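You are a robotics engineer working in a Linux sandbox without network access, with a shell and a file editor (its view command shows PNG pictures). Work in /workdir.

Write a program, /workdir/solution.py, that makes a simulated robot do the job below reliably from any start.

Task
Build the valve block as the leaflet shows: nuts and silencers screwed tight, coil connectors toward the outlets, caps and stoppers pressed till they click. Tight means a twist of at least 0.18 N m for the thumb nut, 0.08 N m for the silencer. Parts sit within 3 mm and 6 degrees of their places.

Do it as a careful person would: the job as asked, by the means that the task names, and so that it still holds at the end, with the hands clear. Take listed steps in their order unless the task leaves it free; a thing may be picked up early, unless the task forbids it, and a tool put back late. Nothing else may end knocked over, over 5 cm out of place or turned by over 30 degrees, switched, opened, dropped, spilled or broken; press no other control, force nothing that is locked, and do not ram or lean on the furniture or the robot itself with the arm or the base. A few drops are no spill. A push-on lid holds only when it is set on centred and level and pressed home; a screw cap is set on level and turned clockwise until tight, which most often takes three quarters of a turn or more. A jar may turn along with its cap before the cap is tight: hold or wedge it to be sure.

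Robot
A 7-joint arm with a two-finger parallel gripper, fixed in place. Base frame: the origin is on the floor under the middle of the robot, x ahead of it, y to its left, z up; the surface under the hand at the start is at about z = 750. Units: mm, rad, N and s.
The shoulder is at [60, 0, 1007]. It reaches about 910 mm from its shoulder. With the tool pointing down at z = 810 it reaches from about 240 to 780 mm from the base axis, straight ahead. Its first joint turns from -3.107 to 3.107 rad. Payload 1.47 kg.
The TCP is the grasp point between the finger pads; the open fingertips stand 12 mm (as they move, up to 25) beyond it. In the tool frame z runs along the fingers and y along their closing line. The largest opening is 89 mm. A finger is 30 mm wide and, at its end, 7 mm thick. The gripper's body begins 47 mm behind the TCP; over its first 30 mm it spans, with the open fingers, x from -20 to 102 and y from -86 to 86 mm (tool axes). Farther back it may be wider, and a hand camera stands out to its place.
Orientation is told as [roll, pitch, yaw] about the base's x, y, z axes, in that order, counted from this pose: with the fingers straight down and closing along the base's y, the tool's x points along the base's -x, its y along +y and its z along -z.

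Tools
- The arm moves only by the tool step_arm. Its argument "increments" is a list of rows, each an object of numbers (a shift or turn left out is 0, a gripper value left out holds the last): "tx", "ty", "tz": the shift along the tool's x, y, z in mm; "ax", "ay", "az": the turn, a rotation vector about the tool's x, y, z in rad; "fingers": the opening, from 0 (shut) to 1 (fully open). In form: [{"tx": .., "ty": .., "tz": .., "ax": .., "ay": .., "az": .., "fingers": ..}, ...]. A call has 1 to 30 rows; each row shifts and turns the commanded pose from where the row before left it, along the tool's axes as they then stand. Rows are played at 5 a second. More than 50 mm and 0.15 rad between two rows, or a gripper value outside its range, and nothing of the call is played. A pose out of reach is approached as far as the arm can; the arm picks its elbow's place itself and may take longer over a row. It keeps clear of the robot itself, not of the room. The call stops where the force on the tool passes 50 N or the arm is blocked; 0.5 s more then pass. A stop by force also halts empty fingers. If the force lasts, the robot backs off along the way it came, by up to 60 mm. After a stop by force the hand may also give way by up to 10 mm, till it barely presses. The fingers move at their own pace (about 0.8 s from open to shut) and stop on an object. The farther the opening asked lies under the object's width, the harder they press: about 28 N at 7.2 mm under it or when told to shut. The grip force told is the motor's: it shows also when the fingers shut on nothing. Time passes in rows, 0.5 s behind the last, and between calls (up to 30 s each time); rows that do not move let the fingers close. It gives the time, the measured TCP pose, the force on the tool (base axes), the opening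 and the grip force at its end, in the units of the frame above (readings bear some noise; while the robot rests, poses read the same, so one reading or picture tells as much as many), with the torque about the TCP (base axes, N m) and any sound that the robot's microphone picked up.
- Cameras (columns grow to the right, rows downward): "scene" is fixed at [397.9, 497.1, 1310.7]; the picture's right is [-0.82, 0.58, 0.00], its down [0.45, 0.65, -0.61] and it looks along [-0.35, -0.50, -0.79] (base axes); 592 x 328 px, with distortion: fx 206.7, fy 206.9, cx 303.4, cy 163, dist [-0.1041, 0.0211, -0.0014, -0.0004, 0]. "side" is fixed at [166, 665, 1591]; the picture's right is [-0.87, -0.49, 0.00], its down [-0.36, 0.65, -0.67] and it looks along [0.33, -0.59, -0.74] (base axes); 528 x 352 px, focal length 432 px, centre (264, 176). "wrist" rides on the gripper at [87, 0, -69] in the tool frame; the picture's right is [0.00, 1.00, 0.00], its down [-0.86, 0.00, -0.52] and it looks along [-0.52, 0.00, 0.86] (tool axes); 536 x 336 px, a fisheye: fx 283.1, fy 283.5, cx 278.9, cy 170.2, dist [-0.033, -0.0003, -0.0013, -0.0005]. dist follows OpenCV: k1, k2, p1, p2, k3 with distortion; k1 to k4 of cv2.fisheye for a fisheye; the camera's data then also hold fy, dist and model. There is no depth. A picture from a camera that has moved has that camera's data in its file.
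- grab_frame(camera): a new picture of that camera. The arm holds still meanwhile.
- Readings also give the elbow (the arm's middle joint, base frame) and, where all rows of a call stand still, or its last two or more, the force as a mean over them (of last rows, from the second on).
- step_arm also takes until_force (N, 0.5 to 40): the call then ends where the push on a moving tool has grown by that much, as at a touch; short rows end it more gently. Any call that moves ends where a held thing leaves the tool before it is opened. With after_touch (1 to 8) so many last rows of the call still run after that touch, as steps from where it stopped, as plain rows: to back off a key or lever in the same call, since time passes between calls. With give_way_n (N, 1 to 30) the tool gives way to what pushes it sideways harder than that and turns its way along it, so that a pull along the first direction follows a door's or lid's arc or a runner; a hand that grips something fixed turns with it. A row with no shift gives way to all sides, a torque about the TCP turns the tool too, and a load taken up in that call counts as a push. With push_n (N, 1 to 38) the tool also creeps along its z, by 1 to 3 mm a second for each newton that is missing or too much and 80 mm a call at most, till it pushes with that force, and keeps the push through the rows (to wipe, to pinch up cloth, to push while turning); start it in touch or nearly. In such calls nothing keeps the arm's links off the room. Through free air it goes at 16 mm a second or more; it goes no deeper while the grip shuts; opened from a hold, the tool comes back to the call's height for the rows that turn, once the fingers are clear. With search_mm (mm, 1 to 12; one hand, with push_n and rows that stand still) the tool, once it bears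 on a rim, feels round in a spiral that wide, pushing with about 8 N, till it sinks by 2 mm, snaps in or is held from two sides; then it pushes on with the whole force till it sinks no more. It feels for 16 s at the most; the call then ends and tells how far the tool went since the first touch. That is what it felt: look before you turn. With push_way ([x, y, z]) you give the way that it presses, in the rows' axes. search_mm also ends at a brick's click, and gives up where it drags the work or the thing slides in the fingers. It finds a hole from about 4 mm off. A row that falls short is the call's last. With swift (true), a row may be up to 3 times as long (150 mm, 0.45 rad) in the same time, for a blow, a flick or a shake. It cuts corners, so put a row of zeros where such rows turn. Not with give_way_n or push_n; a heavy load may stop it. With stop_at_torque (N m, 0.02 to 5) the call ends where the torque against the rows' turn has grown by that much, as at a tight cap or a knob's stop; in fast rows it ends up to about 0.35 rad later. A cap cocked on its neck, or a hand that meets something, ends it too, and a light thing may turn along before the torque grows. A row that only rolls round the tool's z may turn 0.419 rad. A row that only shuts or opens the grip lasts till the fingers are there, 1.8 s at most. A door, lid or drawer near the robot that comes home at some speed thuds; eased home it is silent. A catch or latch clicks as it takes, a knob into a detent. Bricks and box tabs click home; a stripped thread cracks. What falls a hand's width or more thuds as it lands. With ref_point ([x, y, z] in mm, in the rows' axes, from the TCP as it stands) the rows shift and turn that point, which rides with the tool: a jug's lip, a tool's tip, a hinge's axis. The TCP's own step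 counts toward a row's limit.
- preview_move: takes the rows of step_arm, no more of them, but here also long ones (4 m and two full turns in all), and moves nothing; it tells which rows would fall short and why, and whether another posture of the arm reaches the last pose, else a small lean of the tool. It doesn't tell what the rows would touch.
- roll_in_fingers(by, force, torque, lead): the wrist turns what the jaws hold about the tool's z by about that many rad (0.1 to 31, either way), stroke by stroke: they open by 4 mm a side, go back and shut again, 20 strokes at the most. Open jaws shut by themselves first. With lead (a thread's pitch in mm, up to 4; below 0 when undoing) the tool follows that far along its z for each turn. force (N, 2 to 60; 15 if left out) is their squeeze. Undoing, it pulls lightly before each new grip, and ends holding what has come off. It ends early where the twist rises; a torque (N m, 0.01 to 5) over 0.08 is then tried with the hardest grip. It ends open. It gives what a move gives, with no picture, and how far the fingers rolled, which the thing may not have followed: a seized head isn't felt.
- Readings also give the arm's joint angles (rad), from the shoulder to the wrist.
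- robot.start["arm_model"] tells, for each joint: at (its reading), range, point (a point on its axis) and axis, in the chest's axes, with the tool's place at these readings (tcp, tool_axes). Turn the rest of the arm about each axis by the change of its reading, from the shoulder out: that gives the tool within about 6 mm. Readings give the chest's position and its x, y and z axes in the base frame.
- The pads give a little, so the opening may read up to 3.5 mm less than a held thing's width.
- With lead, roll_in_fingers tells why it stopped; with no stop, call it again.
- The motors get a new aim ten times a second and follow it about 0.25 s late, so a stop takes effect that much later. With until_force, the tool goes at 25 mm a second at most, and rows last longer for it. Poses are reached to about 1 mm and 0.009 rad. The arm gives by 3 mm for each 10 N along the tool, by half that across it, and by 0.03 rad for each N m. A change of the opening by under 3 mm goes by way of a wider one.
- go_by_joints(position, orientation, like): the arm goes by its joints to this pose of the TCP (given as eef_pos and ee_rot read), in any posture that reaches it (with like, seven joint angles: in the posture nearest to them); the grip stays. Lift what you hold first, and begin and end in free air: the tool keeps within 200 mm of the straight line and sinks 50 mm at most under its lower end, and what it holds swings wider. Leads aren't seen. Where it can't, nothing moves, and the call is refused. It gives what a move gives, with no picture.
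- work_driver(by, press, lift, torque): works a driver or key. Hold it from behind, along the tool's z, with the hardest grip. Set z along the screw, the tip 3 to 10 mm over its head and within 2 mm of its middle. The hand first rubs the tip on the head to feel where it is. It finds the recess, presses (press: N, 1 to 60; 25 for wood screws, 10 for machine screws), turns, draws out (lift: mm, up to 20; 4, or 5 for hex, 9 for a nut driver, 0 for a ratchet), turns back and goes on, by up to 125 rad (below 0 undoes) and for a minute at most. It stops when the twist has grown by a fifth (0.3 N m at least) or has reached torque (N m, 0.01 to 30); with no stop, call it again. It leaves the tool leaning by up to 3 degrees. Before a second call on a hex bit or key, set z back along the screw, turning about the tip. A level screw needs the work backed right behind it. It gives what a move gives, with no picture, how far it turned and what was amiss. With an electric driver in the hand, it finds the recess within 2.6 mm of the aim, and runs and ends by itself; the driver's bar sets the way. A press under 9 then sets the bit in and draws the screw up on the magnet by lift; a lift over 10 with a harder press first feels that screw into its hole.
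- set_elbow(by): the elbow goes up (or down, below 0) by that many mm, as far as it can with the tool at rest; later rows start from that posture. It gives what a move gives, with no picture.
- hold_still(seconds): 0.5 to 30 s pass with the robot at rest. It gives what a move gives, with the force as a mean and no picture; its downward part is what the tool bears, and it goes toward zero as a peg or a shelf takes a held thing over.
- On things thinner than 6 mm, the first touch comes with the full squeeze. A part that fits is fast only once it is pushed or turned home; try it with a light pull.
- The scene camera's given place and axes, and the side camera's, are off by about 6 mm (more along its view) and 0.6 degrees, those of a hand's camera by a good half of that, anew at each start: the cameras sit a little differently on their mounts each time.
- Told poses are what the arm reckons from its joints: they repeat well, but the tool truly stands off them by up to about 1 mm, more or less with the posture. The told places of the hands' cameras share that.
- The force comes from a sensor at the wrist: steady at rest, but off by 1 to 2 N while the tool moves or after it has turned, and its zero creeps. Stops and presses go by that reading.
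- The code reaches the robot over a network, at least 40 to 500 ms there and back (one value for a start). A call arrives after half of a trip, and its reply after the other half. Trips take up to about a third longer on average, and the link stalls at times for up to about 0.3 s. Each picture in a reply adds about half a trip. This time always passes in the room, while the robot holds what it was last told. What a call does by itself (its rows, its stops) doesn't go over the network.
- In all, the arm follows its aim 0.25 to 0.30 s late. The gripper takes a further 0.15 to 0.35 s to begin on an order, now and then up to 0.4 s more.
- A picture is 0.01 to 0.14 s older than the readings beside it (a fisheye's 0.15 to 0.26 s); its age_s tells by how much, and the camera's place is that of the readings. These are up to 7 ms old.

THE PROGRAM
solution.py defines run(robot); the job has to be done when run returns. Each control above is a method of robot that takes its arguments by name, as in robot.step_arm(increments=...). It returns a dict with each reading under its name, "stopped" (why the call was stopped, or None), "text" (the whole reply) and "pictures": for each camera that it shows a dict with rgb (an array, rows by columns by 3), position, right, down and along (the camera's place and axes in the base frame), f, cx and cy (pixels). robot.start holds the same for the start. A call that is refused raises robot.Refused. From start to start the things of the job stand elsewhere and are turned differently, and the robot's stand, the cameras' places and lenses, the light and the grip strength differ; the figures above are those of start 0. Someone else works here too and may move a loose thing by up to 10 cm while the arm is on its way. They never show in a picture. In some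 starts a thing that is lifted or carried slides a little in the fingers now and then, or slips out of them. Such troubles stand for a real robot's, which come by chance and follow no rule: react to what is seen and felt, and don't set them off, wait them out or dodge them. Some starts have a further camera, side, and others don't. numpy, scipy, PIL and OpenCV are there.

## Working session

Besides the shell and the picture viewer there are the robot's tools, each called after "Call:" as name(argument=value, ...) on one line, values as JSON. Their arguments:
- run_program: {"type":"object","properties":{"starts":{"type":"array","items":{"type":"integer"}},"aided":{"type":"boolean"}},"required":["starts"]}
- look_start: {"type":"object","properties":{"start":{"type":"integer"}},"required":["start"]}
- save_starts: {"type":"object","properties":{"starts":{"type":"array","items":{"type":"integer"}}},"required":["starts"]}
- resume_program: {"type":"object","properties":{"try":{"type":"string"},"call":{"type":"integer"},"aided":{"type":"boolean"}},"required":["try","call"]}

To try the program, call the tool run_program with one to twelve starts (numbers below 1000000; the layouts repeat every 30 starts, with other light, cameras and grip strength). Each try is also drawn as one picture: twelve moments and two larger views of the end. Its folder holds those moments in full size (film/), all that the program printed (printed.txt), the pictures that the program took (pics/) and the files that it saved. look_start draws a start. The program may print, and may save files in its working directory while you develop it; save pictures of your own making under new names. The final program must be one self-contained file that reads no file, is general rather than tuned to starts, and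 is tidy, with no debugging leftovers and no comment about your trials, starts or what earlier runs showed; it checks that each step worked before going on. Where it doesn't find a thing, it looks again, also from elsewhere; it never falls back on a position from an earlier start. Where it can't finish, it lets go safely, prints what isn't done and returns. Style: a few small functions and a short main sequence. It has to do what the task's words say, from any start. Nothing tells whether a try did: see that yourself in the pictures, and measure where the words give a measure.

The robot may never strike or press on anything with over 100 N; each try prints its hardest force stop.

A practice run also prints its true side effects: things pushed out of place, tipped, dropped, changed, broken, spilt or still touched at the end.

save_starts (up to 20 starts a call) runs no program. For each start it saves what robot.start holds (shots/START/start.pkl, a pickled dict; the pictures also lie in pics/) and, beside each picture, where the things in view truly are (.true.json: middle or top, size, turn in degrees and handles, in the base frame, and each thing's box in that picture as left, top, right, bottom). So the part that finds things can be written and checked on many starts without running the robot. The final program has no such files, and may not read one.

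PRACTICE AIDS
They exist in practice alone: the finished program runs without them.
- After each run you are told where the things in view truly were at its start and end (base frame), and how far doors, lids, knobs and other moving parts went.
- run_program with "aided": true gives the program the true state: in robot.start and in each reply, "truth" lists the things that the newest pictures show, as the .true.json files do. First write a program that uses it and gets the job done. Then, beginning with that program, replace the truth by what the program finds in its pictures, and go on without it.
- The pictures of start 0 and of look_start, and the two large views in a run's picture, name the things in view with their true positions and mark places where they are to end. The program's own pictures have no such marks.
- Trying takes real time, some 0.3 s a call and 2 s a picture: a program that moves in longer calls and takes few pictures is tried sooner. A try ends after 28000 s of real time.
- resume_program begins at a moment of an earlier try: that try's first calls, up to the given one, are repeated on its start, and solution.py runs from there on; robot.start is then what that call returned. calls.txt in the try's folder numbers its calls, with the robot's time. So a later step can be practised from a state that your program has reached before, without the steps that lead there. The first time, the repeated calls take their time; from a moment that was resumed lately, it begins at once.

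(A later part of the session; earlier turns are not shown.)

```bash
cd /workdir; cat src/a_shapes.py src/e_scene.py
```

```text
"""Builds the valve block as its leaflet shows, seeing through the wrist camera.

Lengths are mm, angles rad, forces N. A pose is a 4x4 matrix in the base frame.
"""
from collections import namedtuple
from contextlib import suppress
from functools import cache
from itertools import product

import cv2
import numpy as np
from scipy.optimize import least_squares
from scipy.spatial.transform import Rotation

cv2.setNumThreads(1)
RNG = np.random.default_rng(0)
TABLE = 750.0
UP = np.array([0.0, 0.0, 1.0])


class Trouble(Exception):
    """A step did not work out."""


# ---------------------------------------------------------------- geometry

def turn(vector):
    return Rotation.from_rotvec(vector).as_matrix()


def frame(place=(0, 0, 0), axes=np.eye(3)):
    """A pose, or a stack of poses."""
    place = np.asarray(place, float)
    pose = np.zeros(np.broadcast_shapes(place.shape[:-1], axes.shape[:-2]) + (4, 4))
    pose[..., :3, :3], pose[..., :3, 3], pose[..., 3, 3] = axes, place, 1
    return pose


def level(x, y, z, yaw=0.0):
    return frame([x, y, z], turn([0, 0, yaw]))


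def raised(pose, height):
    return frame(np.multiply.outer(height, UP)) @ pose


def put(pose, points):
    return np.asarray(points) @ pose[..., :3, :3].swapaxes(-1, -2) + pose[..., None, :3, 3]


def unit(vectors):
    return vectors / (np.linalg.norm(vectors, axis=-1, keepdims=True) + 1e-12)


def apart(a, b):
    return np.linalg.norm(a[..., :3, 3] - b[..., :3, 3], axis=-1)


def angle_between(a, b):
    return Rotation.from_matrix(b[:3, :3] @ a[:3, :3].T).magnitude()


def between(a, b, share):
    """The pose that share of the way from a to b."""
    spin = Rotation.from_matrix(b[:3, :3] @ a[:3, :3].T).as_rotvec()
    return frame(a[:3, 3] + share * (b - a)[:3, 3], turn(share * spin) @ a[:3, :3])


def yaw_of(pose):
    return np.arctan2(pose[1, 0], pose[0, 0])


def wrap(angle):
    return (angle + np.pi) % (2 * np.pi) - np.pi


def swing(a, b):
    """The shortest turn, as a rotation vector, that takes direction a to b."""
    axis = np.cross(a, b)
    return unit(axis + [1e-9, 0, 0]) * np.arctan2(np.linalg.norm(axis), np.dot(a, b))


def grid(*axes):
    return np.stack(np.meshgrid(*axes, indexing="ij"), -1).astype(float)


def spread(half, step):
    """The middles of cells of about that size between -half and half."""
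    count = max(1, round(2 * half / step))
    return (np.arange(count) + 0.5) * 2 * half / count - half


# ---------------------------------------------------------------- solids

MAT, GREY, RED, BLUE, BLACK, YELLOW, GREEN, TAN, BRASS, STEEL, HOLE, WHITE, ANY = range(13)
Solid = namedtuple("Solid", "round pose half paint")


def box(x, y, z, paint=ANY):
    """A box from three ranges; a single number is a size about zero."""
    low, high = np.array([(-r / 2, r / 2) if np.isscalar(r) else r for r in (x, y, z)], float).T
    return Solid(False, frame((low + high) / 2), abs(high - low) / 2, paint)


def rod(width, z, paint=ANY, at=(0, 0)):
    return Solid(True, frame([*at, np.mean(z)]), np.array([width, width, z[1] - z[0]]) / 2, paint)


def hole(width, z, at=(0, 0), paint=HOLE):
    return rod(width, (z - 0.15, z + 0.15), paint, at)


def slab(x, y, height, top=GREY, flanks=STEEL):
    """A block whose top is the plane z = 0."""
    return [box(x, y, (-height, -0.3), flanks), box(x, y, (-0.3, 0), top)]


def moved(solids, pose):
    return [s._replace(pose=pose @ s.pose) for s in solids]


def cast(solids, origins, rays):
    """How far each ray goes till it meets a solid, and that solid's paint."""
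    origins, rays = (np.asarray(a, np.float32) for a in np.broadcast_arrays(origins, rays))
    shape, origins, rays = rays.shape[:-1], origins.reshape(-1, 3), rays.reshape(-1, 3)
    depth, paint = np.full(len(rays), 1e4, np.float32), np.full(len(rays), ANY)
    along, square = (origins * rays).sum(1), (origins * origins).sum(1)
    for s in solids:
        middle, axes, half = (np.float32(a) for a in (s.pose[:3, 3], s.pose[:3, :3], s.half))
        miss = square - 2 * (origins @ middle) + middle @ middle - (rays @ middle - along) ** 2
        near = np.flatnonzero(miss < half @ half + 4)
        o, d = axes.T @ (origins[near] - middle).T, axes.T @ rays[near].T + np.float32(1e-7)
        reach = half[:, None] / abs(d)
        enter, leave = -o / d - reach, -o / d + reach
        if s.round:
            a = d[0] ** 2 + d[1] ** 2
            b = (o[0] * d[0] + o[1] * d[1]) / a
            chord = half[0] ** 2 / a - ((o[0] * d[1] - o[1] * d[0]) / a) ** 2
            chord = np.sign(chord) * np.sqrt(abs(chord))
            enter[:2], leave[:2] = -b - chord, -b + chord
        enter, leave = enter.max(0), leave.min(0)
        hit = (enter < leave) & (leave > 0) & (enter < depth[near])
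        depth[near[hit]], paint[near[hit]] = enter[hit], s.paint
    return depth.reshape(shape), paint.reshape(shape)


def ring(radius, step):
    angle = spread(np.pi, min(step / radius, 0.6))
    return np.stack([np.cos(angle), np.sin(angle), 0 * angle], 1)


def skin(s, step):
    """Points on a solid's surface, and their normals scaled by the area each stands for."""
    if s.round:
        radius, half = s.half[0], s.half[2]
        out, heights = ring(radius, step), spread(half, step)
        faces = [(out * radius + UP * z, out * 4 * np.pi * radius * half / len(heights)) for z in heights]
        bands = radius / 2 + spread(radius / 2, step)
        faces += [(ring(r, step) * r + UP * half * side, UP * side * 2 * np.pi * r * radius / len(bands))
                  for r in bands for side in (-1, 1)]
    else:
        faces = [(grid(*[[side * h] if i == axis else spread(h, step) for i, h in enumerate(s.half)]).reshape(-1, 3),
                  np.eye(3)[axis] * side * 4 * s.half.prod() / s.half[axis]) for axis in range(3) for side in (-1, 1)]
    normals = np.concatenate([np.broadcast_to(n / len(p), p.shape) for p, n in faces])
    return put(s.pose, np.concatenate([p for p, _ in faces])), normals @ s.pose[:3, :3].T


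def outline(s, step):
    """Points on a solid's edges (a rod's flanks as seen from x), and the stretch of edge at each."""
    if s.round:
        radius, half = s.half[0], s.half[2]
        out = ring(radius, step)
        lines = [(out * radius + UP * z, np.cross(UP, out) * 2 * np.pi * radius)
                 for z in ((-half, half) if half > 0.5 else (0,))]
        lines += [(grid([0], [y], spread(half, step)).reshape(-1, 3), UP * 2 * half)
                  for y in (-radius, radius) if half > 0.5]
    else:
        lines = [(grid(*[spread(h, step) if i == axis else (-h, h) for i, h in enumerate(s.half)]).reshape(-1, 3),
                  np.eye(3)[axis] * 8 * s.half[axis]) for axis in range(3)]
    tangents = np.concatenate([np.broadcast_to(t / len(p), p.shape) for p, t in lines])
    return put(s.pose, np.concatenate([p for p, _ in lines])), tangents @ s.pose[:3, :3].T


def gathered(sampler, solids, step):
    return [np.concatenate(column) for column in zip(*[sampler(s, step) for s in solids])]


# ---------------------------------------------------------------- the things of the job
# A fixture's frame lies in its top face, x away from the robot.

BORES = [(21, y) for y in (-81, -27, 27, 81)]
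STUDS = [(21, y) for y in (-124, 124)]
EXHAUSTS = [(-27, y) for y in (-108, 108)]
TEST_PORTS = [(-27, y) for y in (-27, 27)]

BLOCK = (slab(90.4, 284.5, 32) + [box(42, 330, (-32, -26), STEEL)]
         + [hole(w, 0, at, STEEL) for w, places in ((15.4, BORES), (9.6, EXHAUSTS), (7.8, TEST_PORTS)) for at in places]
         + [rod(w, (0.5, top), STEEL, at) for at in STUDS for w, top in ((14, 4), (8, 21))]
         + [box((-57, -45), (y - 8, y + 8), (-24, -8)) for _, y in BORES])
RACK = slab(181, 210.5, 24) + [hole(w, 0, (x, y), STEEL) for y in (-78, -26, 26, 78) for x, w in ((58, 16), (0, 10))]
TRAY = slab(200.5, 210, 16)
REST = [box(58, 204, (-22, -18), STEEL)] + [box(54, (y - 6, y + 6), (-22, -6), STEEL) for y in (-100, 100)]
LEAFLET = moved(slab(303, 421, 120, ANY, ANY), frame([151.5, 0, 0]))
GROUND = [box((280, 1000), 2000, (TABLE - 10, TABLE), MAT)]

QUARTERS = Rotation.create_group("O").as_matrix()
FLIP = np.diag([1.0, -1.0, -1.0])


class Kind:
    """A sort of part, upright; the fingers grip its first solid.

    stances: the ways it rests on a table, as (tilt vector, height of its origin, regrasps till upright).
    tips: the height of the fingertips on it when it is fitted.
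    jaws: turns that take the y axis to a line along which the fingers may close; on a round part they close
        across it or, as it lies, from end to end.
    alike: how many turns about its z leave it the same.
    topples: further stances to let it go in, from which it sinks into one of the others.
    """

    def __init__(self, name, paint, solids, stances, tips, jaws=None, alike=48, topples=()):
        self.name, self.paint, self.solids, self.stances, self.tips = name, paint, solids, stances, tips
        self.round, self.width, self.topples = solids[0].round, 2 * solids[0].half[0], topples
        self.jaws = jaws or [np.eye(3), turn(stances[1][0]).T @ turn(UP * np.pi / 2)]
        self.symmetries = frame(axes=turn(np.outer(np.arange(alike) * 2 * np.pi / alike, UP)))
        self.points = gathered(skin, solids, 3)[0]
        self.size = np.linalg.norm(self.points, axis=1).max()


Part = namedtuple("Part", "kind pose stance score quality", defaults=(0, 0, 1))


def round_stances(half, lying_tilt, lying_height):
    return [((0, 0, 0), half, 0), ((0, lying_tilt, 0), lying_height, 1), ((0, np.pi, 0), half, 2)]


def coil(name, paint):
    solids = [box(30, 30, 30, paint), box((-21, -15), 22, 20, WHITE), hole(13, 15), hole(13, -15)]
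    solids += [box((-27, -21), (y - 0.6, y + 0.6), 6, BRASS) for y in (-6, 0, 6)]
    stances = [((0, 0, 0), 15, 0), ((0, np.pi / 2, 0), 15, 1), ((np.pi / 2, 0, 0), 15, 2), ((-np.pi / 2, 0, 0), 15, 2)]
    jaws = [np.eye(3), turn([np.pi / 2, 0, 0])]
    jaws += [flat @ turn([0, 0, angle]) for flat in jaws for angle in (-0.8, -0.45, 0.45, 0.8)]
    jaws += list(turn([[0.8, 0, 0], UP * np.pi / 2]))
    return Kind(name, paint, solids, stances, 0, jaws + list(FLIP @ jaws), 1)


CARTRIDGE = Kind("cartridge", BRASS, [rod(12, (-12, 34), STEEL), rod(24, (-16, -12), BRASS),
                                      rod(14, (-34, -16), BRASS)], round_stances(34, 1.70, 10.4), 9)
NUT = Kind("thumb nut", BLACK, [rod(27.4, (-3, 8), BLACK), rod(16, (-8, -3), BLACK), hole(8, 8), hole(8, -8)],
           round_stances(8, np.pi / 2, 13.7), -3.5)
SILENCER = Kind("silencer", TAN, [rod(18, (-5, 18.5), TAN), rod(19.4, (-12.5, -5), BRASS),
                                  rod(9.5, (-18.5, -12.5), BRASS)], round_stances(18.5, 1.59, 9.2), 0)
STOPPER = Kind("stopper", GREEN, [rod(16, (-5, 17), GREEN), rod(8, (-17, -5), GREEN)],
               round_stances(17, np.pi / 2, 8), 0)
CAP = Kind("cap", YELLOW, [rod(21, (-7, 7), YELLOW), hole(12, -7)], round_stances(7, 1.53, 10.4), -4.5,
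           topples=[((0, 1.83, 0), 12, 1)])
BLUE_COIL, BLACK_COIL = coil("blue coil", BLUE), coil("black coil", BLACK)
KINDS = [CARTRIDGE, NUT, SILENCER, STOPPER, BLUE_COIL, BLACK_COIL, CAP]
PLATE = Kind("plate", RED, slab(34, 280, 6, RED, RED) + [hole(13, 0, (0, y), ANY) for _, y in BORES]
             + [hole(8.6, 0, (0, y), ANY) for _, y in STUDS], [((0, 0, 0), 6, 0)], -7, [turn(UP * np.pi / 2)], 2)
SCREWS = {NUT: (1.25, 0.24), SILENCER: (0.91, 0.12)}  # lead in mm, torque in N m
SNAPS = (STOPPER, CAP)


def hand_solids(opening):
    """The gripper, its camera and the wrist in the tool frame; first the two fingers, then the ribs on their backs."""
    tip, y = fingertip(opening), opening / 2
    links = [(30, 7, (-38, 0)), (12, 15, (-38, -8)), (30, 20, (-55, -38)), (30, 35, (-72, -55))]
    return ([box(x, (side * y, side * (y + thick)), np.add(z, tip)) for x, thick, z in links for side in (-1, 1)]
            + [box(40, 2 * min(86, y + 55), (-80, -47)), box(80, 130, (-160, -80)), box((-62, 0), 70, (-130, -85)),
               box((20, 107), 34, (-100, -66)), rod(100, (-300, -160))])


def fingertip(opening):
    """How far the fingertips stand beyond the TCP."""
    return np.interp(opening, [0, 13, 27, 40, 53, 70, 89], [24.7, 25, 24.8, 23.8, 22, 18.5, 12])


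# ---------------------------------------------------------------- what stands where

Slot = namedtuple("Slot", "kind pose entry inside")  # heights over the seat: on the rim, and surely past the rim


def slots(block, coils):
    """Where each part belongs, in the leaflet's order."""
    steps = [(CARTRIDGE, BORES, 16, 18, 8), (PLATE, [np.mean(BORES, 0)], 10, 46, 8), (NUT, STUDS, 18, 11, 9),
             (SILENCER, EXHAUSTS, 12.5, 6, 4.8), (STOPPER, TEST_PORTS, 3, 14, 9)]
    steps += [(kind, [bore], 25, 40, 8) for kind, bore in zip(coils, BORES)] + [(CAP, BORES, 48, 9, 6)]
    return [Slot(kind, block @ level(*at, z), *heights) for kind, places, z, *heights in steps for at in places]


def over(part, slot):
    return part.kind is slot.kind and np.linalg.norm((part.pose - slot.pose)[:2, 3]) < 8


def lodged(pose, slot):
    """Whether a part in that pose is past the rim of a slot."""
    return apart(pose, slot.pose) < slot.inside + 1


def sits(part, slot):
    """Whether a part is in its place, as far as the camera can tell."""
    near = part is not None and apart(part.pose, slot.pose) < 4.5
    return near and (part.kind.round or angle_between(part.pose, slot.pose) < 0.065)


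class Scene:
    """What is known of the table, kept up to date through the arm's camera."""

    def __init__(self, arm):
        self.arm, self.fixed, self.loose, self.fitted = arm, list(GROUND), [], []
        self.block = self.tray = self.coils = None

    def solids(self, but=None):
        return self.fixed + solids_of(p for p in self.loose + self.fitted if p is not but)

    def tour(self, middle, shift=0.0):
        """Pictures of the whole table: two of the block, a far row and a near row."""
        row, pictures = np.array([-370, -125, 125, 370]) + shift, []
        stops = [(0, -20, -4.7, 0.15, 260)] + [(125 - abs(shift), y, -np.pi, 0.4, 265) for y in row]
        stops += [(0, 20, -1.57, 0.15, 260)] + [(-20 - abs(shift), y, -0.5, 0.15, 290) for y in row[::-1]]
        for x, y, yaw, pitch, distance in stops:
            place = np.array([middle[0] + x, middle[1] + y, TABLE + 20])
            with suppress(Trouble):
                self.arm.travel(viewpoint(place, bearing(place) + yaw, pitch, distance), self.solids(), opening=0)
                pictures.append(self.arm.picture())
        return pictures

    def survey(self, shift):
        """Finds the fixtures, the plate and the parts, reads the leaflet and returns the slots."""
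        self.fixed, self.loose, Picture.mount = list(GROUND), [], MOUNT
        self.arm.travel(frame([580, 0, 1080], hand_axes(np.pi, 0.3)), GROUND, opening=0)
        pictures = [self.arm.picture()]
        rough = find_rectangle(is_grey(redness(pictures, TABLE + 32)), (91, 286), TABLE + 32)[0]
        pictures += self.tour(rough[:3, 3], shift)
        self.block = find_block(pictures)
        ahead, aside, _ = np.moveaxis(put(np.linalg.inv(self.block), PLAN), -1, 0)
        grey = is_grey(redness(pictures, TABLE + 20)) & (ahead < 260) & (abs(aside) < 500)
        rack = find_slab(pictures, grey & (aside > 150), RACK)
        self.tray = find_slab(pictures, grey & (aside < -150), TRAY)
        leaflet = find_leaflet(pictures, is_grey(redness(pictures, TABLE + 4)) & (ahead > 150) & (abs(aside) < 380))
        self.loose = [find_plate(pictures)]
        self.fixed += moved(BLOCK, self.block) + moved(RACK, rack) + moved(TRAY, self.tray)
        self.fixed += moved(LEAFLET, leaflet) + moved(REST, self.loose[0].pose)
        self.update(pictures, self.block[:3, 3] + [25, 0, 0], (270, 560))
        panel = drawn_coils(leaflet).mean(0) + 10 * leaflet[:3, 2]
        self.coils = read_coils(self.look(panel, 1) + pictures, leaflet)
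        dump(self, 's0')  #DEV
        log('parts', {k.name: sum(p.kind is k for p in self.loose) for k in KINDS})  #DEV
        return slots(self.block, self.coils)

    def viewpoints(self, place, but, distances):
        """Poses from which to look at a place, the way that each looks, and what each costs."""
        poses = np.array([viewpoint(place, bearing(place) + yaw, pitch, distance, aside)
                          for yaw in spread(np.pi, 0.5) for pitch in (-0.15, 0.1, 0.4)
                          for distance in distances for aside in (-75, 0, 75)])
        cameras, body = poses @ Picture.mount, np.concatenate(hand_points(round(self.arm.opening)))
        eyes = cameras[:, None, :3, 3]
        rays, seen = place + 8 * np.r_[np.eye(3), -np.eye(3)[:2]] - eyes, ((place - eyes) @ cameras[:, :3, :3])[:, 0]
        blocked = (cast(self.solids(but), eyes, unit(rays))[0] < np.linalg.norm(rays, axis=-1) - 5).mean(1)
        cost = strain(poses) + 60 * blocked + 0.12 * np.linalg.norm(seen, axis=1)
        cost += 200 * np.maximum(abs(seen[:, 1] / seen[:, 2] + 0.15) - 0.2, 0)
        cost[room(poses, body, Relief(self.solids(), place, 450, 5), 20) < 12] = np.inf
        return poses, unit(place - eyes[:, 0]), cost

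    def look(self, place, count, earlier=(), but=None, distances=(185, 215, 260)):
        """New pictures of a place, from clear and differing directions, after the earlier ones."""
        (poses, ways, cost), pictures = self.viewpoints(place, but, distances), list(earlier)
        for _ in range(count + 4):
            alike = sum(np.maximum(1 - np.linalg.norm(ways - unit(place - p.camera[:3, 3]), axis=1) / 0.7, 0)
                        for p in pictures)
            choice = np.argmin(cost + effort(self.arm.aim, poses) + 60 * alike)
            if len(pictures) == len(earlier) + count or cost[choice] == np.inf:
                break
            cost[choice] = np.inf
            with suppress(Trouble):
                self.arm.travel(poses[choice], self.solids())
                pictures.append(self.arm.picture())
        if not pictures:
            raise Trouble("the camera cannot be brought to a place")
        return pictures

    def update(self, pictures, middle, reach):
        """Drops the loose parts in an area that the pictures no longer show, and adds those that are new."""
        for part in list(self.loose):
            if part.kind is not PLATE and (abs(part.pose[:2, 3] - middle[:2]) < reach).all():
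                score, most = Finder(pictures, part.pose[:3, 3], self.solids(part), 45).rate(part.kind, part.pose)
                if score < 0.25 * most - 60:
                    log('gone', part.kind.name, part.pose[:3, 3], score, most)  #DEV
                    self.forget(part)
        if all(part.kind is not PLATE for part in self.loose + self.fitted):
            with suppress(Trouble):
                self.loose.append(find_plate(pictures))
        for part in discover(pictures, self.solids(), middle, reach):
            self.loose.append(top_toward(part, (part.pose - self.tray)[:3, 3]))

    def forget(self, part):
        self.loose = [other for other in self.loose if other is not part]

    def scan(self, place):
        """Looks round a place where something was lost or moved."""
        self.update(self.look(place, 4, distances=(300, 340)), place, 150)

    def scan_table(self):
        middle = self.block[:3, 3]
        self.update(self.tour(middle, RNG.uniform(-60, 60)), middle + [25, 0, 0], (290, 640))

    def refit(self, part, pictures):
        """Replaces a loose part by what the pictures show of it, if they still do."""
        self.forget(part)
        if part.kind is PLATE:
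            again = find_plate(pictures)
        else:
            finder = Finder(pictures, part.pose[:3, 3], self.solids())
            fits = [finder.settle(part.kind, poses) for poses in (part.pose[None], finder.guess(part.kind)[0])]
            outward = unit((part.pose - self.tray)[:3, 3])
            again = top_toward(max(fits, key=lambda fit: fit.score), part.pose[:3, 2] + 0.3 * outward)
        log('refit', part.kind.name, again.pose[:3, 3], 'moved', again.pose[:3, 3] - part.pose[:3, 3], 'st', again.stance, 'q', again.quality, truly(again.pose[:3, 3]))  #DEV
        if again.quality < 0.22:
            raise Trouble(f"a {part.kind.name} is no longer where it was")
        self.loose.append(again)
        return again

    def shown_at(self, slot, pictures):
        """The part that the pictures show in or on a slot, if any."""
        if slot.kind is PLATE:
            pose, quality = fit_edges(pictures, PLATE.solids, slot.pose, LEVEL + [3], (8, 5, 3, 2))
        else:
            others = [part for part in self.loose + self.fitted if not over(part, slot)]
            finder = Finder(pictures, slot.pose[:3, 3], self.fixed + solids_of(others), solid_ground=False)
            pose, quality = finder.seated(slot.kind, slot.pose)
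        log('SITS?', slot.kind.name, (pose - slot.pose)[:3, 3], 'turn', 0 if slot.kind.round else np.degrees(angle_between(pose, slot.pose)), 'q', quality, truly(slot.pose[:3, 3]))  #DEV
        return Part(slot.kind, pose, 0, 0, quality) if quality > (0.45 if slot.kind is PLATE else 0.1) else None

    def inspect(self, slot):
        """Looks at a slot from close by, twice if in doubt, and notes the part that is there as loose."""
        self.loose, self.fitted = ([p for p in parts if not over(p, slot)] for parts in (self.loose, self.fitted))
        likely, pictures = Part(slot.kind, slot.pose), [self.arm.picture()]
        self.loose.append(likely)
        try:
            for _ in range(2):
                pictures = self.look(slot.pose[:3, 3], 2, pictures, but=likely)
                part = self.shown_at(slot, pictures)
                if sits(part, slot):
                    break
        finally:
            self.forget(likely)
        self.loose += [part] if part else []
        return part

    def accept(self, part, slot):
        self.forget(part)
        self.fitted.append(Part(slot.kind, slot.pose))
```

```bash
cd /workdir; cat tmp/slips.py; python3 tmp/slips.py 'runs/0[123]*/log.txt' | cut -c1-200; cat dev/build.py; cat tmp/ed.py; ls runs | tail -20
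```

```text
import glob,re,sys,numpy as np
np.set_printoptions(precision=0,suppress=True,linewidth=200)
vec=lambda s: np.array(re.findall(r'-?\d+\.?\d*',s),float)
for f in sorted(glob.glob(sys.argv[1])):
    L=open(f).read().split('\n')
    for i,l in enumerate(L):
        m=re.search(r'\[(\d+)\] TROUBLE the fingers do not hold the (.*)',l)
        if not m: continue
        kind=m.group(2)
        j=max(k for k in range(i) if ' grasp ' in L[k] and not L[k].startswith('   .'))
        g=L[j]; w=re.search(r' w (\S+)',g).group(1); lean=re.search(r'lean (\S+)',g).group(1)
        tr=[(k,L[k]) for k in range(j,i) if L[k].startswith('   . [')]
        pos=lambda s: vec(s[s.index('['):s.index(']')])
        lost=next(((n,k,s) for n,(k,s) in enumerate(tr) if 'left the tool' in s or 'held thing' in s),None)
        gi=next((k for k in range(j,i) if 'gripped' in L[k]),None)
        tg=int(re.match(r'\[(\d+)',L[gi]).group(1)) if gi else 0
        gp=pos([s for k,s in tr if k<gi][-1]) if gi else None
        p=pos(lost[2]) if lost else pos(tr[-1][1])
        row=re.search(r'row (\d+)',lost[2]).group(1) if lost else '-'
        nxt=next((L[k] for k in range(i,len(L)) if f'refit {kind}' in L[k]),None)
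        seeds=[L[k] for k in range(i,min(i+60,len(L))) if 'seed' in L[k] and kind in L[k]]
        q=vec(nxt[nxt.index(kind):nxt.index('moved')]) if nxt else None
        st=re.search(r'st (\S+)',nxt).group(1) if nxt else ''
        d=(p-gp)[:2]; u=d/(np.linalg.norm(d)+1e-9)
        print(f[5:17].ljust(12),kind.ljust(10),'w',w[:4].ljust(4),'lean',lean[:3].ljust(3),'dt',int(m.group(1))-tg,'row',row.rjust(2),'from',gp,'at',p,'len %3.0f'%np.linalg.norm(d),'->',q,'st',st, '' if q is None else 'along %4.0f side %4.0f'%((q-p)[:2]@u,(q-p)[:2]@[-u[1],u[0]]))
016_start17/ plate      w 34.0 lean 0.0 dt 2 row  - from [391. 359. 775.] at [391. 360. 794.] len   0 -> None st  
016_start21/ cartridge  w 12.0 lean -0. dt 3 row  4 from [574. 439. 818.] at [574. 440. 857.] len   1 -> [757. 433. 784.] st 0 along   -6 side -183
016_start26/ black coil w 30.0 lean -0. dt 3 row  - from [ 431. -308.  790.] at [ 431. -309.  818.] len   1 -> [ 434. -320.  765.] st 0 along   11 side    4
016_start26/ black coil w 42.0 lean 50. dt 4 row  1 from [ 698. -541.  784.] at [ 699. -541.  821.] len   1 -> [ 711. -520.  765.] st 0 along   18 side   16
016_start27/ cartridge  w 12.0 lean 10. dt 8 row 15 from [738. 251. 801.] at [410. 337. 820.] len 339 -> [419. 254. 784.] st 0 along  -30 side   78
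016_start27/ cartridge  w 12.0 lean 2.5 dt 2 row  - from [461. 390. 779.] at [462. 390. 814.] len   0 -> [718. 343. 784.] st 0 along  240 side  104
016_start27/ black coil w 30.0 lean -0. dt 4 row  7 from [428. -19. 790.] at [455.  -0. 865.] len  33 -> [ 710. -196.  765.] st 0 along  101 side -304
017_start122 cartridge  w 12.0 lean 20. dt 4 row  5 from [766. 328. 803.] at [766. 329. 861.] len   0 -> [769. 330. 784.] st 0 along    1 side   -3
017_start122 black coil w 30.0 lean -0. dt 3 row  - from [ 487. -193.  791.] at [ 488. -192.  819.] len   1 -> [ 493. -186.  765.] st 0 along    7 side    3
017_start123 cartridge  w 12.0 lean -23 dt 6 row  - from [553. 159. 795.] at [448. 293. 820.] len 170 -> [458. 246. 760.] st 1 along  -43 side   21
017_start123 cartridge  w 12.0 lean 2.5 dt 7 row  7 from [459. 240. 779.] at [410. 332. 852.] len 105 -> [470. 179. 766.] st None along -163 side   19
017_start123 cap        w 21.0 lean -0. dt 6 row 13 from [ 496. -266.  778.] at [616. -27. 876.] len 268 -> [ 496. -111.  757.] st 2 along -129 side   69
017_start127 plate      w 34.0 lean -4. dt 2 row  1 from [443. 316. 780.] at [443. 316. 780.] len   0 -> [461. 322. 756.] st 0 along    0 side    0
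017_start130 cartridge  w 12.0 lean -0. dt 6 row  7 from [710. 176. 818.] at [657.  90. 891.] len 101 -> [773. 214. 760.] st 1 along -166 side   35
017_start130 plate      w 34.0 lean -2. dt 5 row  5 from [661.  -1. 790.] at [648. -27. 864.] len  29 -> [651.  -3. 772.] st 0 along  -23 side   -9
017_start130 blue coil  w 30.0 lean 30. dt 3 row  - from [ 519. -434.  784.] at [ 519. -434.  822.] len   0 -> [ 533. -426.  765.] st 0 along   13 side   -9
017_start130 black coil w 30.0 lean -0. dt 2 row  - from [ 663. -282.  808.] at [ 663. -282.  808.] len   0 -> [ 660. -282.  781.] st 0 along    3 side    0
017_start131 silencer   w 18.0 lean -0. dt 2 row  - from [538. 372. 802.] at [537. 371. 825.] len   1 -> [537. 374. 768.] st 0 along   -1 side   -2
017_start136 cartridge  w 12.0 lean -0. dt 6 row 17 from [365. 172. 818.] at [508.  62. 893.] len 181 -> [719. 270. 784.] st 0 along   40 side  294
017_start136 cartridge  w 12.0 lean -0. dt 3 row  - from [390. 367. 818.] at [390. 367. 856.] len   0 -> [331. 323. 760.] st 1 along   70 side   22
017_start140 stopper    w 16.0 lean 0.0 dt 4 row  7 from [434. 334. 792.] at [460. 234. 867.] len 104 -> [434. 332. 767.] st 0 along -102 side   -1
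017_start140 stopper    w 16.0 lean -0. dt 5 row 11 from [434. 332. 792.] at [493.  88. 868.] len 251 -> [470. 161. 758.] st 1 along  -76 side   -5
017_start140 blue coil  w 30.0 lean -0. dt 2 row  - from [ 391. -363.  789.] at [ 390. -363.  817.] len   1 -> [ 389. -362.  765.] st 0 along    2 side    0
017_start140 blue coil  w 30.0 lean -0. dt 6 row 10 from [ 389. -362.  790.] at [ 438. -268.  864.] len 106 -> [ 467. -354.  765.] st 1 along  -63 side  -65
017_start146 cap        w 21.0 lean -0. dt 3 row  - from [ 430. -312.  778.] at [ 429. -312.  802.] len   0 -> [ 429. -303.  757.] st 0 along    3 side   -9
019_start130 cartridge  w 12.0 lean -0. dt 5 row  7 from [710. 175. 817.] at [658.  86. 891.] len 102 -> [753. 367. 784.] st 0 along -290 side  -59
019_start130 blue coil  w 30.0 lean -0. dt 3 row  - from [ 521. -444.  790.] at [ 521. -444.  818.] len   0 -> [ 521. -438.  765.] st 0 along   -4 side    5
019_start131 blue coil  w 30.0 lean -0. dt 3 row  - from [ 431. -186.  790.] at [ 431. -186.  818.] len   0 -> [ 431. -182.  765.] st 0 along    0 side    0
019_start140 blue coil  w 30.0 lean -0. dt 3 row  - from [ 410. -330.  789.] at [ 409. -330.  817.] len   1 -> [ 410. -327.  765.] st 0 along    1 side   -3
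019_start140 blue coil  w 30.0 lean -0. dt 5 row  8 from [ 538. -431.  805.] at [ 544. -373.  866.] len  59 -> [ 501. -498.  765.] st 2 along -129 side   31
019_start140 blue coil  w 30.0 lean -0. dt 5 row 10 from [ 410. -343.  789.] at [ 500. -156.  870.] len 208 -> [ 437. -285.  765.] st 0 along -144 side    1
019_start151 thumb nut  w 27.4 lean 0.0 dt 2 row  - from [621. 280. 803.] at [621. 280. 803.] len   0 -> [535. 313. 782.] st 0 along    0 side    0
019_start151 silencer   w 18.0 lean -0. dt 5 row  9 from [421.  56. 794.] at [481. -46. 868.] len 118 -> [402.  30. 759.] st 1 along -105 side  -29
019_start151 blue coil  w 30.0 lean -20 dt 5 row  7 from [ 720. -282.  783.] at [ 584. -310.  857.] len 139 -> [ 590. -437.  765.] st 0 along   19 side  126
019_start162 plate      w 34.0 lean 0.0 dt 5 row  7 from [ 470. -249.  776.] at [ 522. -175.  852.] len  91 -> [ 473. -249.  756.] st 0 along  -89 side   -2
019_start162 silencer   w 18.0 lean 0.0 dt 6 row 11 from [ 470. -239.  793.] at [ 565. -159.  868.] len 124 -> [ 561. -215.  759.] st 1 along  -39 side  -41
019_start162 silencer   w 18.0 lean -31 dt 2 row  - from [ 567. -228.  784.] at [ 571. -228.  815.] len   4 -> [ 568. -229.  768.] st 2 along   -2 side   -1
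019_start163 cartridge  w 12.0 lean 40. dt 2 row  - from [822. 334. 819.] at [822. 334. 860.] len   0 -> [830. 338. 784.] st 0 along   -4 side   -9
019_start163 cartridge  w 12.0 lean -0. dt 3 row  - from [369. 378. 818.] at [369. 378. 857.] len   0 -> [370. 377. 784.] st 0 along    0 side    1
019_start163 cartridge  w 12.0 lean -0. dt 5 row 11 from [370. 378. 818.] at [459. 241. 892.] len 163 -> [371. 368. 760.] st 1 along -154 side   -4
023_start136 cartridge  w 12.0 lean -0. dt 2 row  - from [717. 270. 818.] at [718. 270. 857.] len   1 -> [716. 268. 784.] st 0 along   -3 side    0
023_start136 blue coil  w 30.0 lean -0. dt 2 row  - from [ 718. -144.  789.] at [ 718. -144.  817.] len   0 -> [ 715. -146.  765.] st 0 along    1 side    3
023_start136 cap        w 21.0 lean 0.0 dt 3 row  - from [ 483. -339.  777.] at [ 482. -338.  803.] len   0 -> [ 451. -300.  757.] st 2 along   50 side   -4
023_start136 cap        w 21.0 lean 60. dt 8 row 18 from [ 440. -306.  780.] at [405. 182. 856.] len 489 -> [476. 119. 757.] st 2 along  -68 side  -66
023_start165 cartridge  w 12.0 lean 40. dt 8 row  - from [822. 352. 820.] at [388. 351. 854.] len 434 -> [378. 447. 760.] st 1 along   10 side  -96
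023_start165 silencer   w 18.0 lean 0.0 dt 7 row 13 from [710. 191. 794.] at [520. 107. 869.] len 208 -> [621. 116. 759.] st 1 along  -96 side   33
023_start165 cap        w 21.0 lean -0. dt 3 row  - from [ 618. -392.  793.] at [ 618. -391.  818.] len   0 -> [ 617. -391.  773.] st 0 along    0 side    0
023_start166 blue coil  w 30.0 lean -0. dt 2 row  - from [535. -83. 808.] at [534. -83. 808.] len   0 -> [ 720. -143.  765.] st 0 along -186 side   60
023_start174 silencer   w 18.0 lean 0.0 dt 6 row  9 from [410. 329. 793.] at [497. 150. 868.] len 199 -> [432. 207. 759.] st 1 along  -80 side  -34
023_start174 blue coil  w 30.0 lean 0.0 dt 3 row  - from [ 389. -354.  790.] at [ 389. -354.  818.] len   0 -> [ 388. -353.  765.] st 0 along    0 side    0
023_start174 cap        w 21.0 lean -0. dt 7 row  - from [ 443. -128.  777.] at [566. -81. 889.] len 132 -> [425.  76. 760.] st 1 along  -77 side  197
023_start178 silencer   w 18.0 lean -0. dt 3 row  - from [759. 148. 793.] at [759. 147. 826.] len   1 -> [734. 149. 759.] st 1 along   -9 side  -23
023_start183 silencer   w 18.0 lean -0. dt 7 row 15 from [583. 424. 793.] at [572. 141. 867.] len 283 -> [567. 224. 783.] st 1 along  -83 side   -8
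024_start136 blue coil  w 30.0 lean -0. dt 1 row  - from [534. -84. 806.] at [534. -84. 806.] len   0 -> [ 718. -144.  765.] st 0 along    0 side    0
027_start50/ silencer   w 18.0 lean 10. dt 7 row 12 from [748. 239. 790.] at [458. 260. 864.] len 291 -> [622. 248. 792.] st 0 along -164 side    1
031_start211 silencer   w 18.0 lean -41 dt 5 row  7 from [ 462. -112.  782.] at [445.  -9. 869.] len 105 -> [ 486. -145.  759.] st 1 along -141 side  -19
032_start222 black coil w 30.0 lean -0. dt 6 row 11 from [ 556. -291.  806.] at [601. -44. 893.] len 250 -> [ 562. -218.  768.] st None along -177 side    8
032_start223 plate      w 34.0 lean 0.0 dt 3 row  2 from [644.  75. 793.] at [645.  76. 812.] len   1 -> [644.  77. 773.] st 0 along   -1 side    1
032_start223 stopper    w 16.0 lean -0. dt 6 row 13 from [410. 295. 792.] at [517.  24. 868.] len 291 -> [707. 291. 767.] st 0 along -179 side  274
032_start224 black coil w 30.0 lean 0.0 dt 7 row 12 from [ 497. -392.  806.] at [ 535. -105.  880.] len 289 -> [ 448. -309.  781.] st 2 along -214 side   60
032_start224 cap        w 21.0 lean -0. dt 3 row  - from [454.  41. 777.] at [455.  40. 803.] len   1 -> [424.  22. 757.] st 2 along   14 side  -33
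032_start224 cap        w 21.0 lean 57. dt 3 row  - from [424. 313. 778.] at [424. 313. 811.] len   0 -> [419. 335. 757.] st 2 along   -5 side   23
032_start226 blue coil  w 30.0 lean -0. dt 1 row  - from [535. -81. 808.] at [534. -81. 808.] len   0 -> [ 720. -142.  765.] st 0 along -139 side  138
032_start228 cartridge  w 12.0 lean 47. dt 3 row  - from [437. 158. 781.] at [437. 163. 818.] len   5 -> [429. 134. 760.] st 1 along  -29 side    9
032_start228 silencer   w 18.0 lean 10. dt 6 row 12 from [695. 373. 791.] at [411. 328. 864.] len 287 -> [506. 353. 783.] st 1 along  -97 side  -10
032_start228 black coil w 30.0 lean 50. dt 7 row  - from [ 356. -365.  782.] at [ 384. -396.  816.] len  42 -> [ 374. -389.  765.] st 1 along  -12 side   -3
032_start231 black coil w 45.1 lean -40 dt 6 row  8 from [ 763. -409.  780.] at [ 642. -342.  859.] len 139 -> [ 896. -470.  768.] st None along -284 side  -11
import sys,glob
final=len(sys.argv)>1 and sys.argv[1]=='final'
files=sorted(glob.glob('/workdir/src/[a-z]_*.py'))
s=''.join(open(f).read() for f in files)
if final: s=''.join(l for l in s.splitlines(True) if '#DEV' not in l)
else:
    s=s.replace('from collections import namedtuple','import os\nos.environ["OPENBLAS_NUM_THREADS"]="1"\nfrom collections import namedtuple',1)
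    s+='\n\n'+open('/workdir/dev/hooks.py').read()
    if len(sys.argv)>1: s+='\n'+open(sys.argv[1]).read()
compile(s,'solution.py','exec'); open('/workdir/solution.py','w').write(s); print(len(s.splitlines()),'lines')
def sub(f,a,b,n=1):
    s=open('/workdir/src/'+f).read(); assert s.count(a)>=1,(f,a); assert n==0 or s.count(a)==n,(f,a,s.count(a)); open('/workdir/src/'+f,'w').write(s.replace(a,b))
def between_(f,a,b,new):
    s=open('/workdir/src/'+f).read(); i=s.index(a); j=s.index(b,i) if b else len(s); open('/workdir/src/'+f,'w').write(s[:i]+new+s[j:])
027_start211
027_start42
027_start48
027_start50
028_start50
029_start50
030_start211
031_start211
032_start222
032_start223
032_start224
032_start225
032_start226
032_start227
032_start228
032_start229
032_start230
032_start231
032_start232
032_start233
```

```bash
cd /workdir; ls runs/032_start231 | head -30; head -c 1500 runs/032_start231/calls.txt; echo; grep -n "do not hold" -B22 -A6 runs/032_start231/log.txt | cut -c1-260; cat dev/hooks.py; cat tmp/t_211.py
```

```text
calls.txt
film
film.png
log.txt
now.pkl
pics
pics.pkl
printed.txt
s0.pkl
solution.py
stuck10.pkl
stuck11.pkl
stuck12.pkl
stuck2.pkl
stuck3.pkl
stuck4.pkl
stuck5.pkl
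stuck6.pkl
stuck7.pkl
stuck8.pkl
stuck9.pkl
1 0.1 s preview_move
2 6.5 s step_arm
3 6.7 s grab_frame
4 7.3 s preview_move
5 11.4 s step_arm
6 11.6 s grab_frame
7 11.9 s preview_move
8 15.2 s step_arm
9 15.4 s grab_frame
10 15.8 s preview_move
11 18.5 s step_arm
12 18.7 s grab_frame
13 19.0 s preview_move
14 21.7 s step_arm
15 21.9 s grab_frame
16 22.2 s preview_move
17 24.9 s step_arm
18 25.1 s grab_frame
19 25.4 s preview_move
20 28.7 s step_arm
21 28.9 s grab_frame
22 29.2 s preview_move
23 33.3 s step_arm
24 33.6 s grab_frame
25 33.8 s preview_move
26 36.6 s step_arm
27 36.8 s grab_frame
28 37.1 s preview_move
29 40.0 s step_arm
30 40.2 s grab_frame
31 40.5 s preview_move
32 43.5 s step_arm
33 43.6 s grab_frame
34 59.9 s preview_move
35 63.3 s step_arm
36 63.5 s grab_frame
37 63.8 s preview_move
38 65.5 s step_arm
39 69.5 s step_arm
40 69.7 s grab_frame
41 70.3 s preview_move
42 74.4 s step_arm
43 74.6 s grab_frame
44 74.9 s preview_move
45 78.2 s step_arm
46 78.5 s grab_frame
47 78.7 s preview_move
48 81.5 s step_arm
49 81.7 s grab_frame
50 82.0 s preview_move
51 84.8 s step_arm
52 85.0 s grab_frame
53 85.3 s preview_move
54 88.0 s step_arm
55 88.2 s grab_frame
56 88.5 s preview_move
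57 92.0 s step_arm
58 92.2 s grab_frame
59 94.7 s step_arm
60 97.8 s go_by_joints
61 98.1 s preview_move
62 100.6 s step_arm
63 100.8 s grab_frame
64 101.1 s preview_move
65 104.0 s step_arm
66 104.2 s grab_frame
67 104.5 s preview_move
68 107.4 s step_arm
69 107.6 s grab_frame
70 107.9 s preview_move
71 110.9 s step_arm
72 111.0 s gra
558-   . picture 116
559-   . [548.5, 88.1, 889.4] [-0.002, 0.396, -2.854] F [0.0, -0.2, -0.3] Tz 0.01 w 39.2 0.0 J [ 0.  -0.   0.1  2.4  0.1  0.3 -0.2]  
560-   . picture 117
561-   . [555.7, -35.0, 889.0] [0.0, 0.396, 2.95] F [-0.4, 0.2, -0.3] Tz -0.02 w 39.2 0.2 J [-0.1  0.   0.   2.4 -0.2  0.3  0.3]  
562-   . picture 118
563-[1278] SITS? blue coil [-0.79 -1.08 -0.25] turn 1.041 q 0.466 
564-   . [736.0, -374.5, 847.9] [-0.003, 0.403, 2.375] F [-0.3, -0.1, -0.4] Tz 0.01 w 39.2 0.1 J [-0.4  1.  -0.2  1.1  0.   0.7  0.3]  
565-   . picture 119
566-   . [632.9, -356.1, 859.6] [0.002, -0.147, 1.414] F [0.2, -0.7, 0.0] Tz 0.03 w 39.2 0.1 J [-0.5  0.9 -0.2  1.   0.3  1.3  1. ]  
567-   . picture 120
568-[1286] refit black coil [ 768.24 -408.67  765.  ] moved [ 0.39 -0.59  0.  ] st 0 q 0.432 
569-[1286] grasp black coil cost 208.733 w 45.178 57.178 direct False lean -40.0 stretch 641.485 wind 2.213
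570-   . [763.6, -408.5, 820.4] [0.003, -0.7, 0.241] F [0.8, -1.9, 0.6] Tz 0.24 w 57.2 0.0 J [-0.6  1.2 -0.1  0.7  0.8  0.9  1.8]  
571-   . picture 121
572-[1292] stayed 553.665 2112.856 
573-   . [763.1, -408.9, 779.2] [0.003, -0.7, 0.241] F [0.2, 0.2, 0.1] Tz -0.02 w 57.2 0.0 J [-0.6  1.3 -0.1  0.7  0.8  0.8  1.8]  
574-   . [763.4, -409.2, 780.0] [0.0, -0.7, 0.243] F [0.3, 0.6, 2.2] Tz -0.02 w 44.8 28.3 J [-0.6  1.3 -0.1  0.7  0.8  0.8  1.8]  
575-[1297] gripped 44.8 off [-0.18 -0.78  0.36]
576-   . [763.1, -409.2, 819.7] [0.002, -0.7, 0.243] F [0.3, 0.0, -0.8] Tz 0.0 w 44.8 27.2 J [-0.6  1.2 -0.1  0.7  0.8  0.9  1.8]  
577-[1298] rest [ 470.   -238.78  765.  ] lean -40.0 drop 0.0 stretch 414.601 wind 1.307
578-   . [641.6, -341.5, 859.0] [-0.021, -0.658, 0.548] F [0.8, -0.6, 0.8] Tz 0.04 w 0.0 22.5 J [-0.7  0.7 -0.   1.5  0.9  0.9  1.4] stopped in row 8: the held thing left the tool; th 
579-   . [641.9, -340.4, 857.3] [-0.016, -0.658, 0.546] F [0.0, 0.2, 0.1] Tz -0.02 w 57.6 0.1 J [-0.7  0.7 -0.   1.5  0.9  0.9  1.4]  
580:[1303] TROUBLE the fingers do not hold the black coil
581-   . [584.2, -370.2, 954.0] [0.004, -0.15, 0.431] F [0.1, 0.6, 0.0] Tz -0.04 w 57.6 0.0 J [-0.5  0.6 -0.3  1.3  0.3  1.2  1.9]  
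582-   . picture 122
583-   . [701.1, -275.1, 961.6] [0.004, 0.398, 1.89] F [-0.9, 1.4, -0.3] Tz -0.04 w 57.6 0.0 J [-0.2  0.6 -0.2  1.3 -0.2  1.   1. ]  
584-   . picture 123
585-   . [560.2, -282.5, 955.4] [0.004, -0.15, -1.496] F [-0.4, 1.4, -0.3] Tz -0.04 w 57.6 0.0 J [-0.7  0.3  0.3  1.7 -0.2  1.1 -2. ]  
586-   . picture 124
import pickle, time, os
np.set_printoptions(precision=2, suppress=True, linewidth=200, legacy='1.25')
LOG = open('log.txt', 'w', buffering=1)
PICS = open('pics.pkl', 'wb')
STATE = {'clock': 0, 'n': 0, 'truth': None, 'aided': False}
SKIP={'stopped','text','clock','eef_pos','ee_rot','ft_force','ft_torque','grip_width','grip_force','joint angles','elbow',"joints allow a turn about the tool's z of",'chest position','chest axes','truth','pictures','arm_model'}
def log(*a): print(f"[{STATE['clock']:.0f}]", *[round(float(x), 3) if isinstance(x, (float, np.floating)) else x for x in a], file=LOG)
def trace(arm, r):
    STATE['clock'] = r['clock']
    print('   .', r['eef_pos'], r['ee_rot'], 'F', r['ft_force'], 'Tz', r['ft_torque'][2], 'w', r['grip_width'], r['grip_force'], 'J', np.round(r['joint angles'], 1), (r['stopped'] or '')[:50], {k: v for k, v in r.items() if k not in SKIP and not k.startswith(('stopped in', 'mean'))} or '', file=LOG)
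def keep(arm, shot):
    STATE['truth'] = shot.get('truth'); STATE['n'] += 1; STATE['aided'] = 'truth' in shot
    pickle.dump(dict(pictures=shot['pictures'], truth=shot.get('truth', []), read={k: arm.reading[k] for k in ('eef_pos', 'ee_rot', 'grip_width', 'clock')}, mount=Picture.mount, grey=Picture.grey), PICS); PICS.flush()
    print('   . picture', STATE['n'] - 1, file=LOG)
def truly(place):
    if not STATE['truth']: return ''
    t = min(STATE['truth'], key=lambda t: np.linalg.norm(np.array(t['centre']) - place))
    return f"TRUE {t['name'][-9:]} {t['centre']} y{t['yaw']} t{t['tilt']}" if np.linalg.norm(np.array(t['centre']) - place) < 30 else 'TRUE none'
def dump(scene, name):
    pickle.dump(dict(fixed=[tuple(s) for s in scene.fixed], block=scene.block, coils=[k.name for k in scene.coils or []], mount=Picture.mount, grey=Picture.grey,
        loose=[(p.kind.name, *p[1:]) for p in scene.loose], fitted=[(p.kind.name, *p[1:]) for p in scene.fitted]), open(name + '.pkl', 'wb'))
def restore(scene, f):
    d = pickle.load(open(f, 'rb')); K = {k.name: k for k in KINDS + [PLATE]}
    scene.fixed = [Solid(*s) for s in d['fixed']]; scene.block = d['block']; scene.coils = [K[n] for n in d['coils']]
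    Picture.mount, Picture.grey = d['mount'], d['grey']
    scene.loose = [Part(K[p[0]], *p[1:]) for p in d['loose']]; scene.fitted = [Part(K[p[0]], *p[1:]) for p in d['fitted']]
def note_hold(b):
    if not STATE['aided']: return
    picture = b.arm.picture(); at = b.held_pose()[:3, 3]
    if STATE['truth']: t = min(STATE['truth'], key=lambda t: np.linalg.norm(np.array(t['centre']) - at)); log('hold', b.kind.name, 'true off', np.array(t['centre']) - at, 'tilt', t['tilt'])
def run(robot):
    b = Builder(robot); s = b.scene; restore(s, '/workdir/runs/027_start211/s0.pkl')
    s.tray = frame([590, -290, 766])
    plan = slots(s.block, s.coils)
    s.fitted = [Part(p.kind, p.pose) for p in plan[:8]]
    s.loose = [p for p in s.loose if p.kind in (STOPPER, BLUE_COIL, BLACK_COIL, CAP)]
    b.fit(plan[8]); print('fitted')
    b.withdraw()
```

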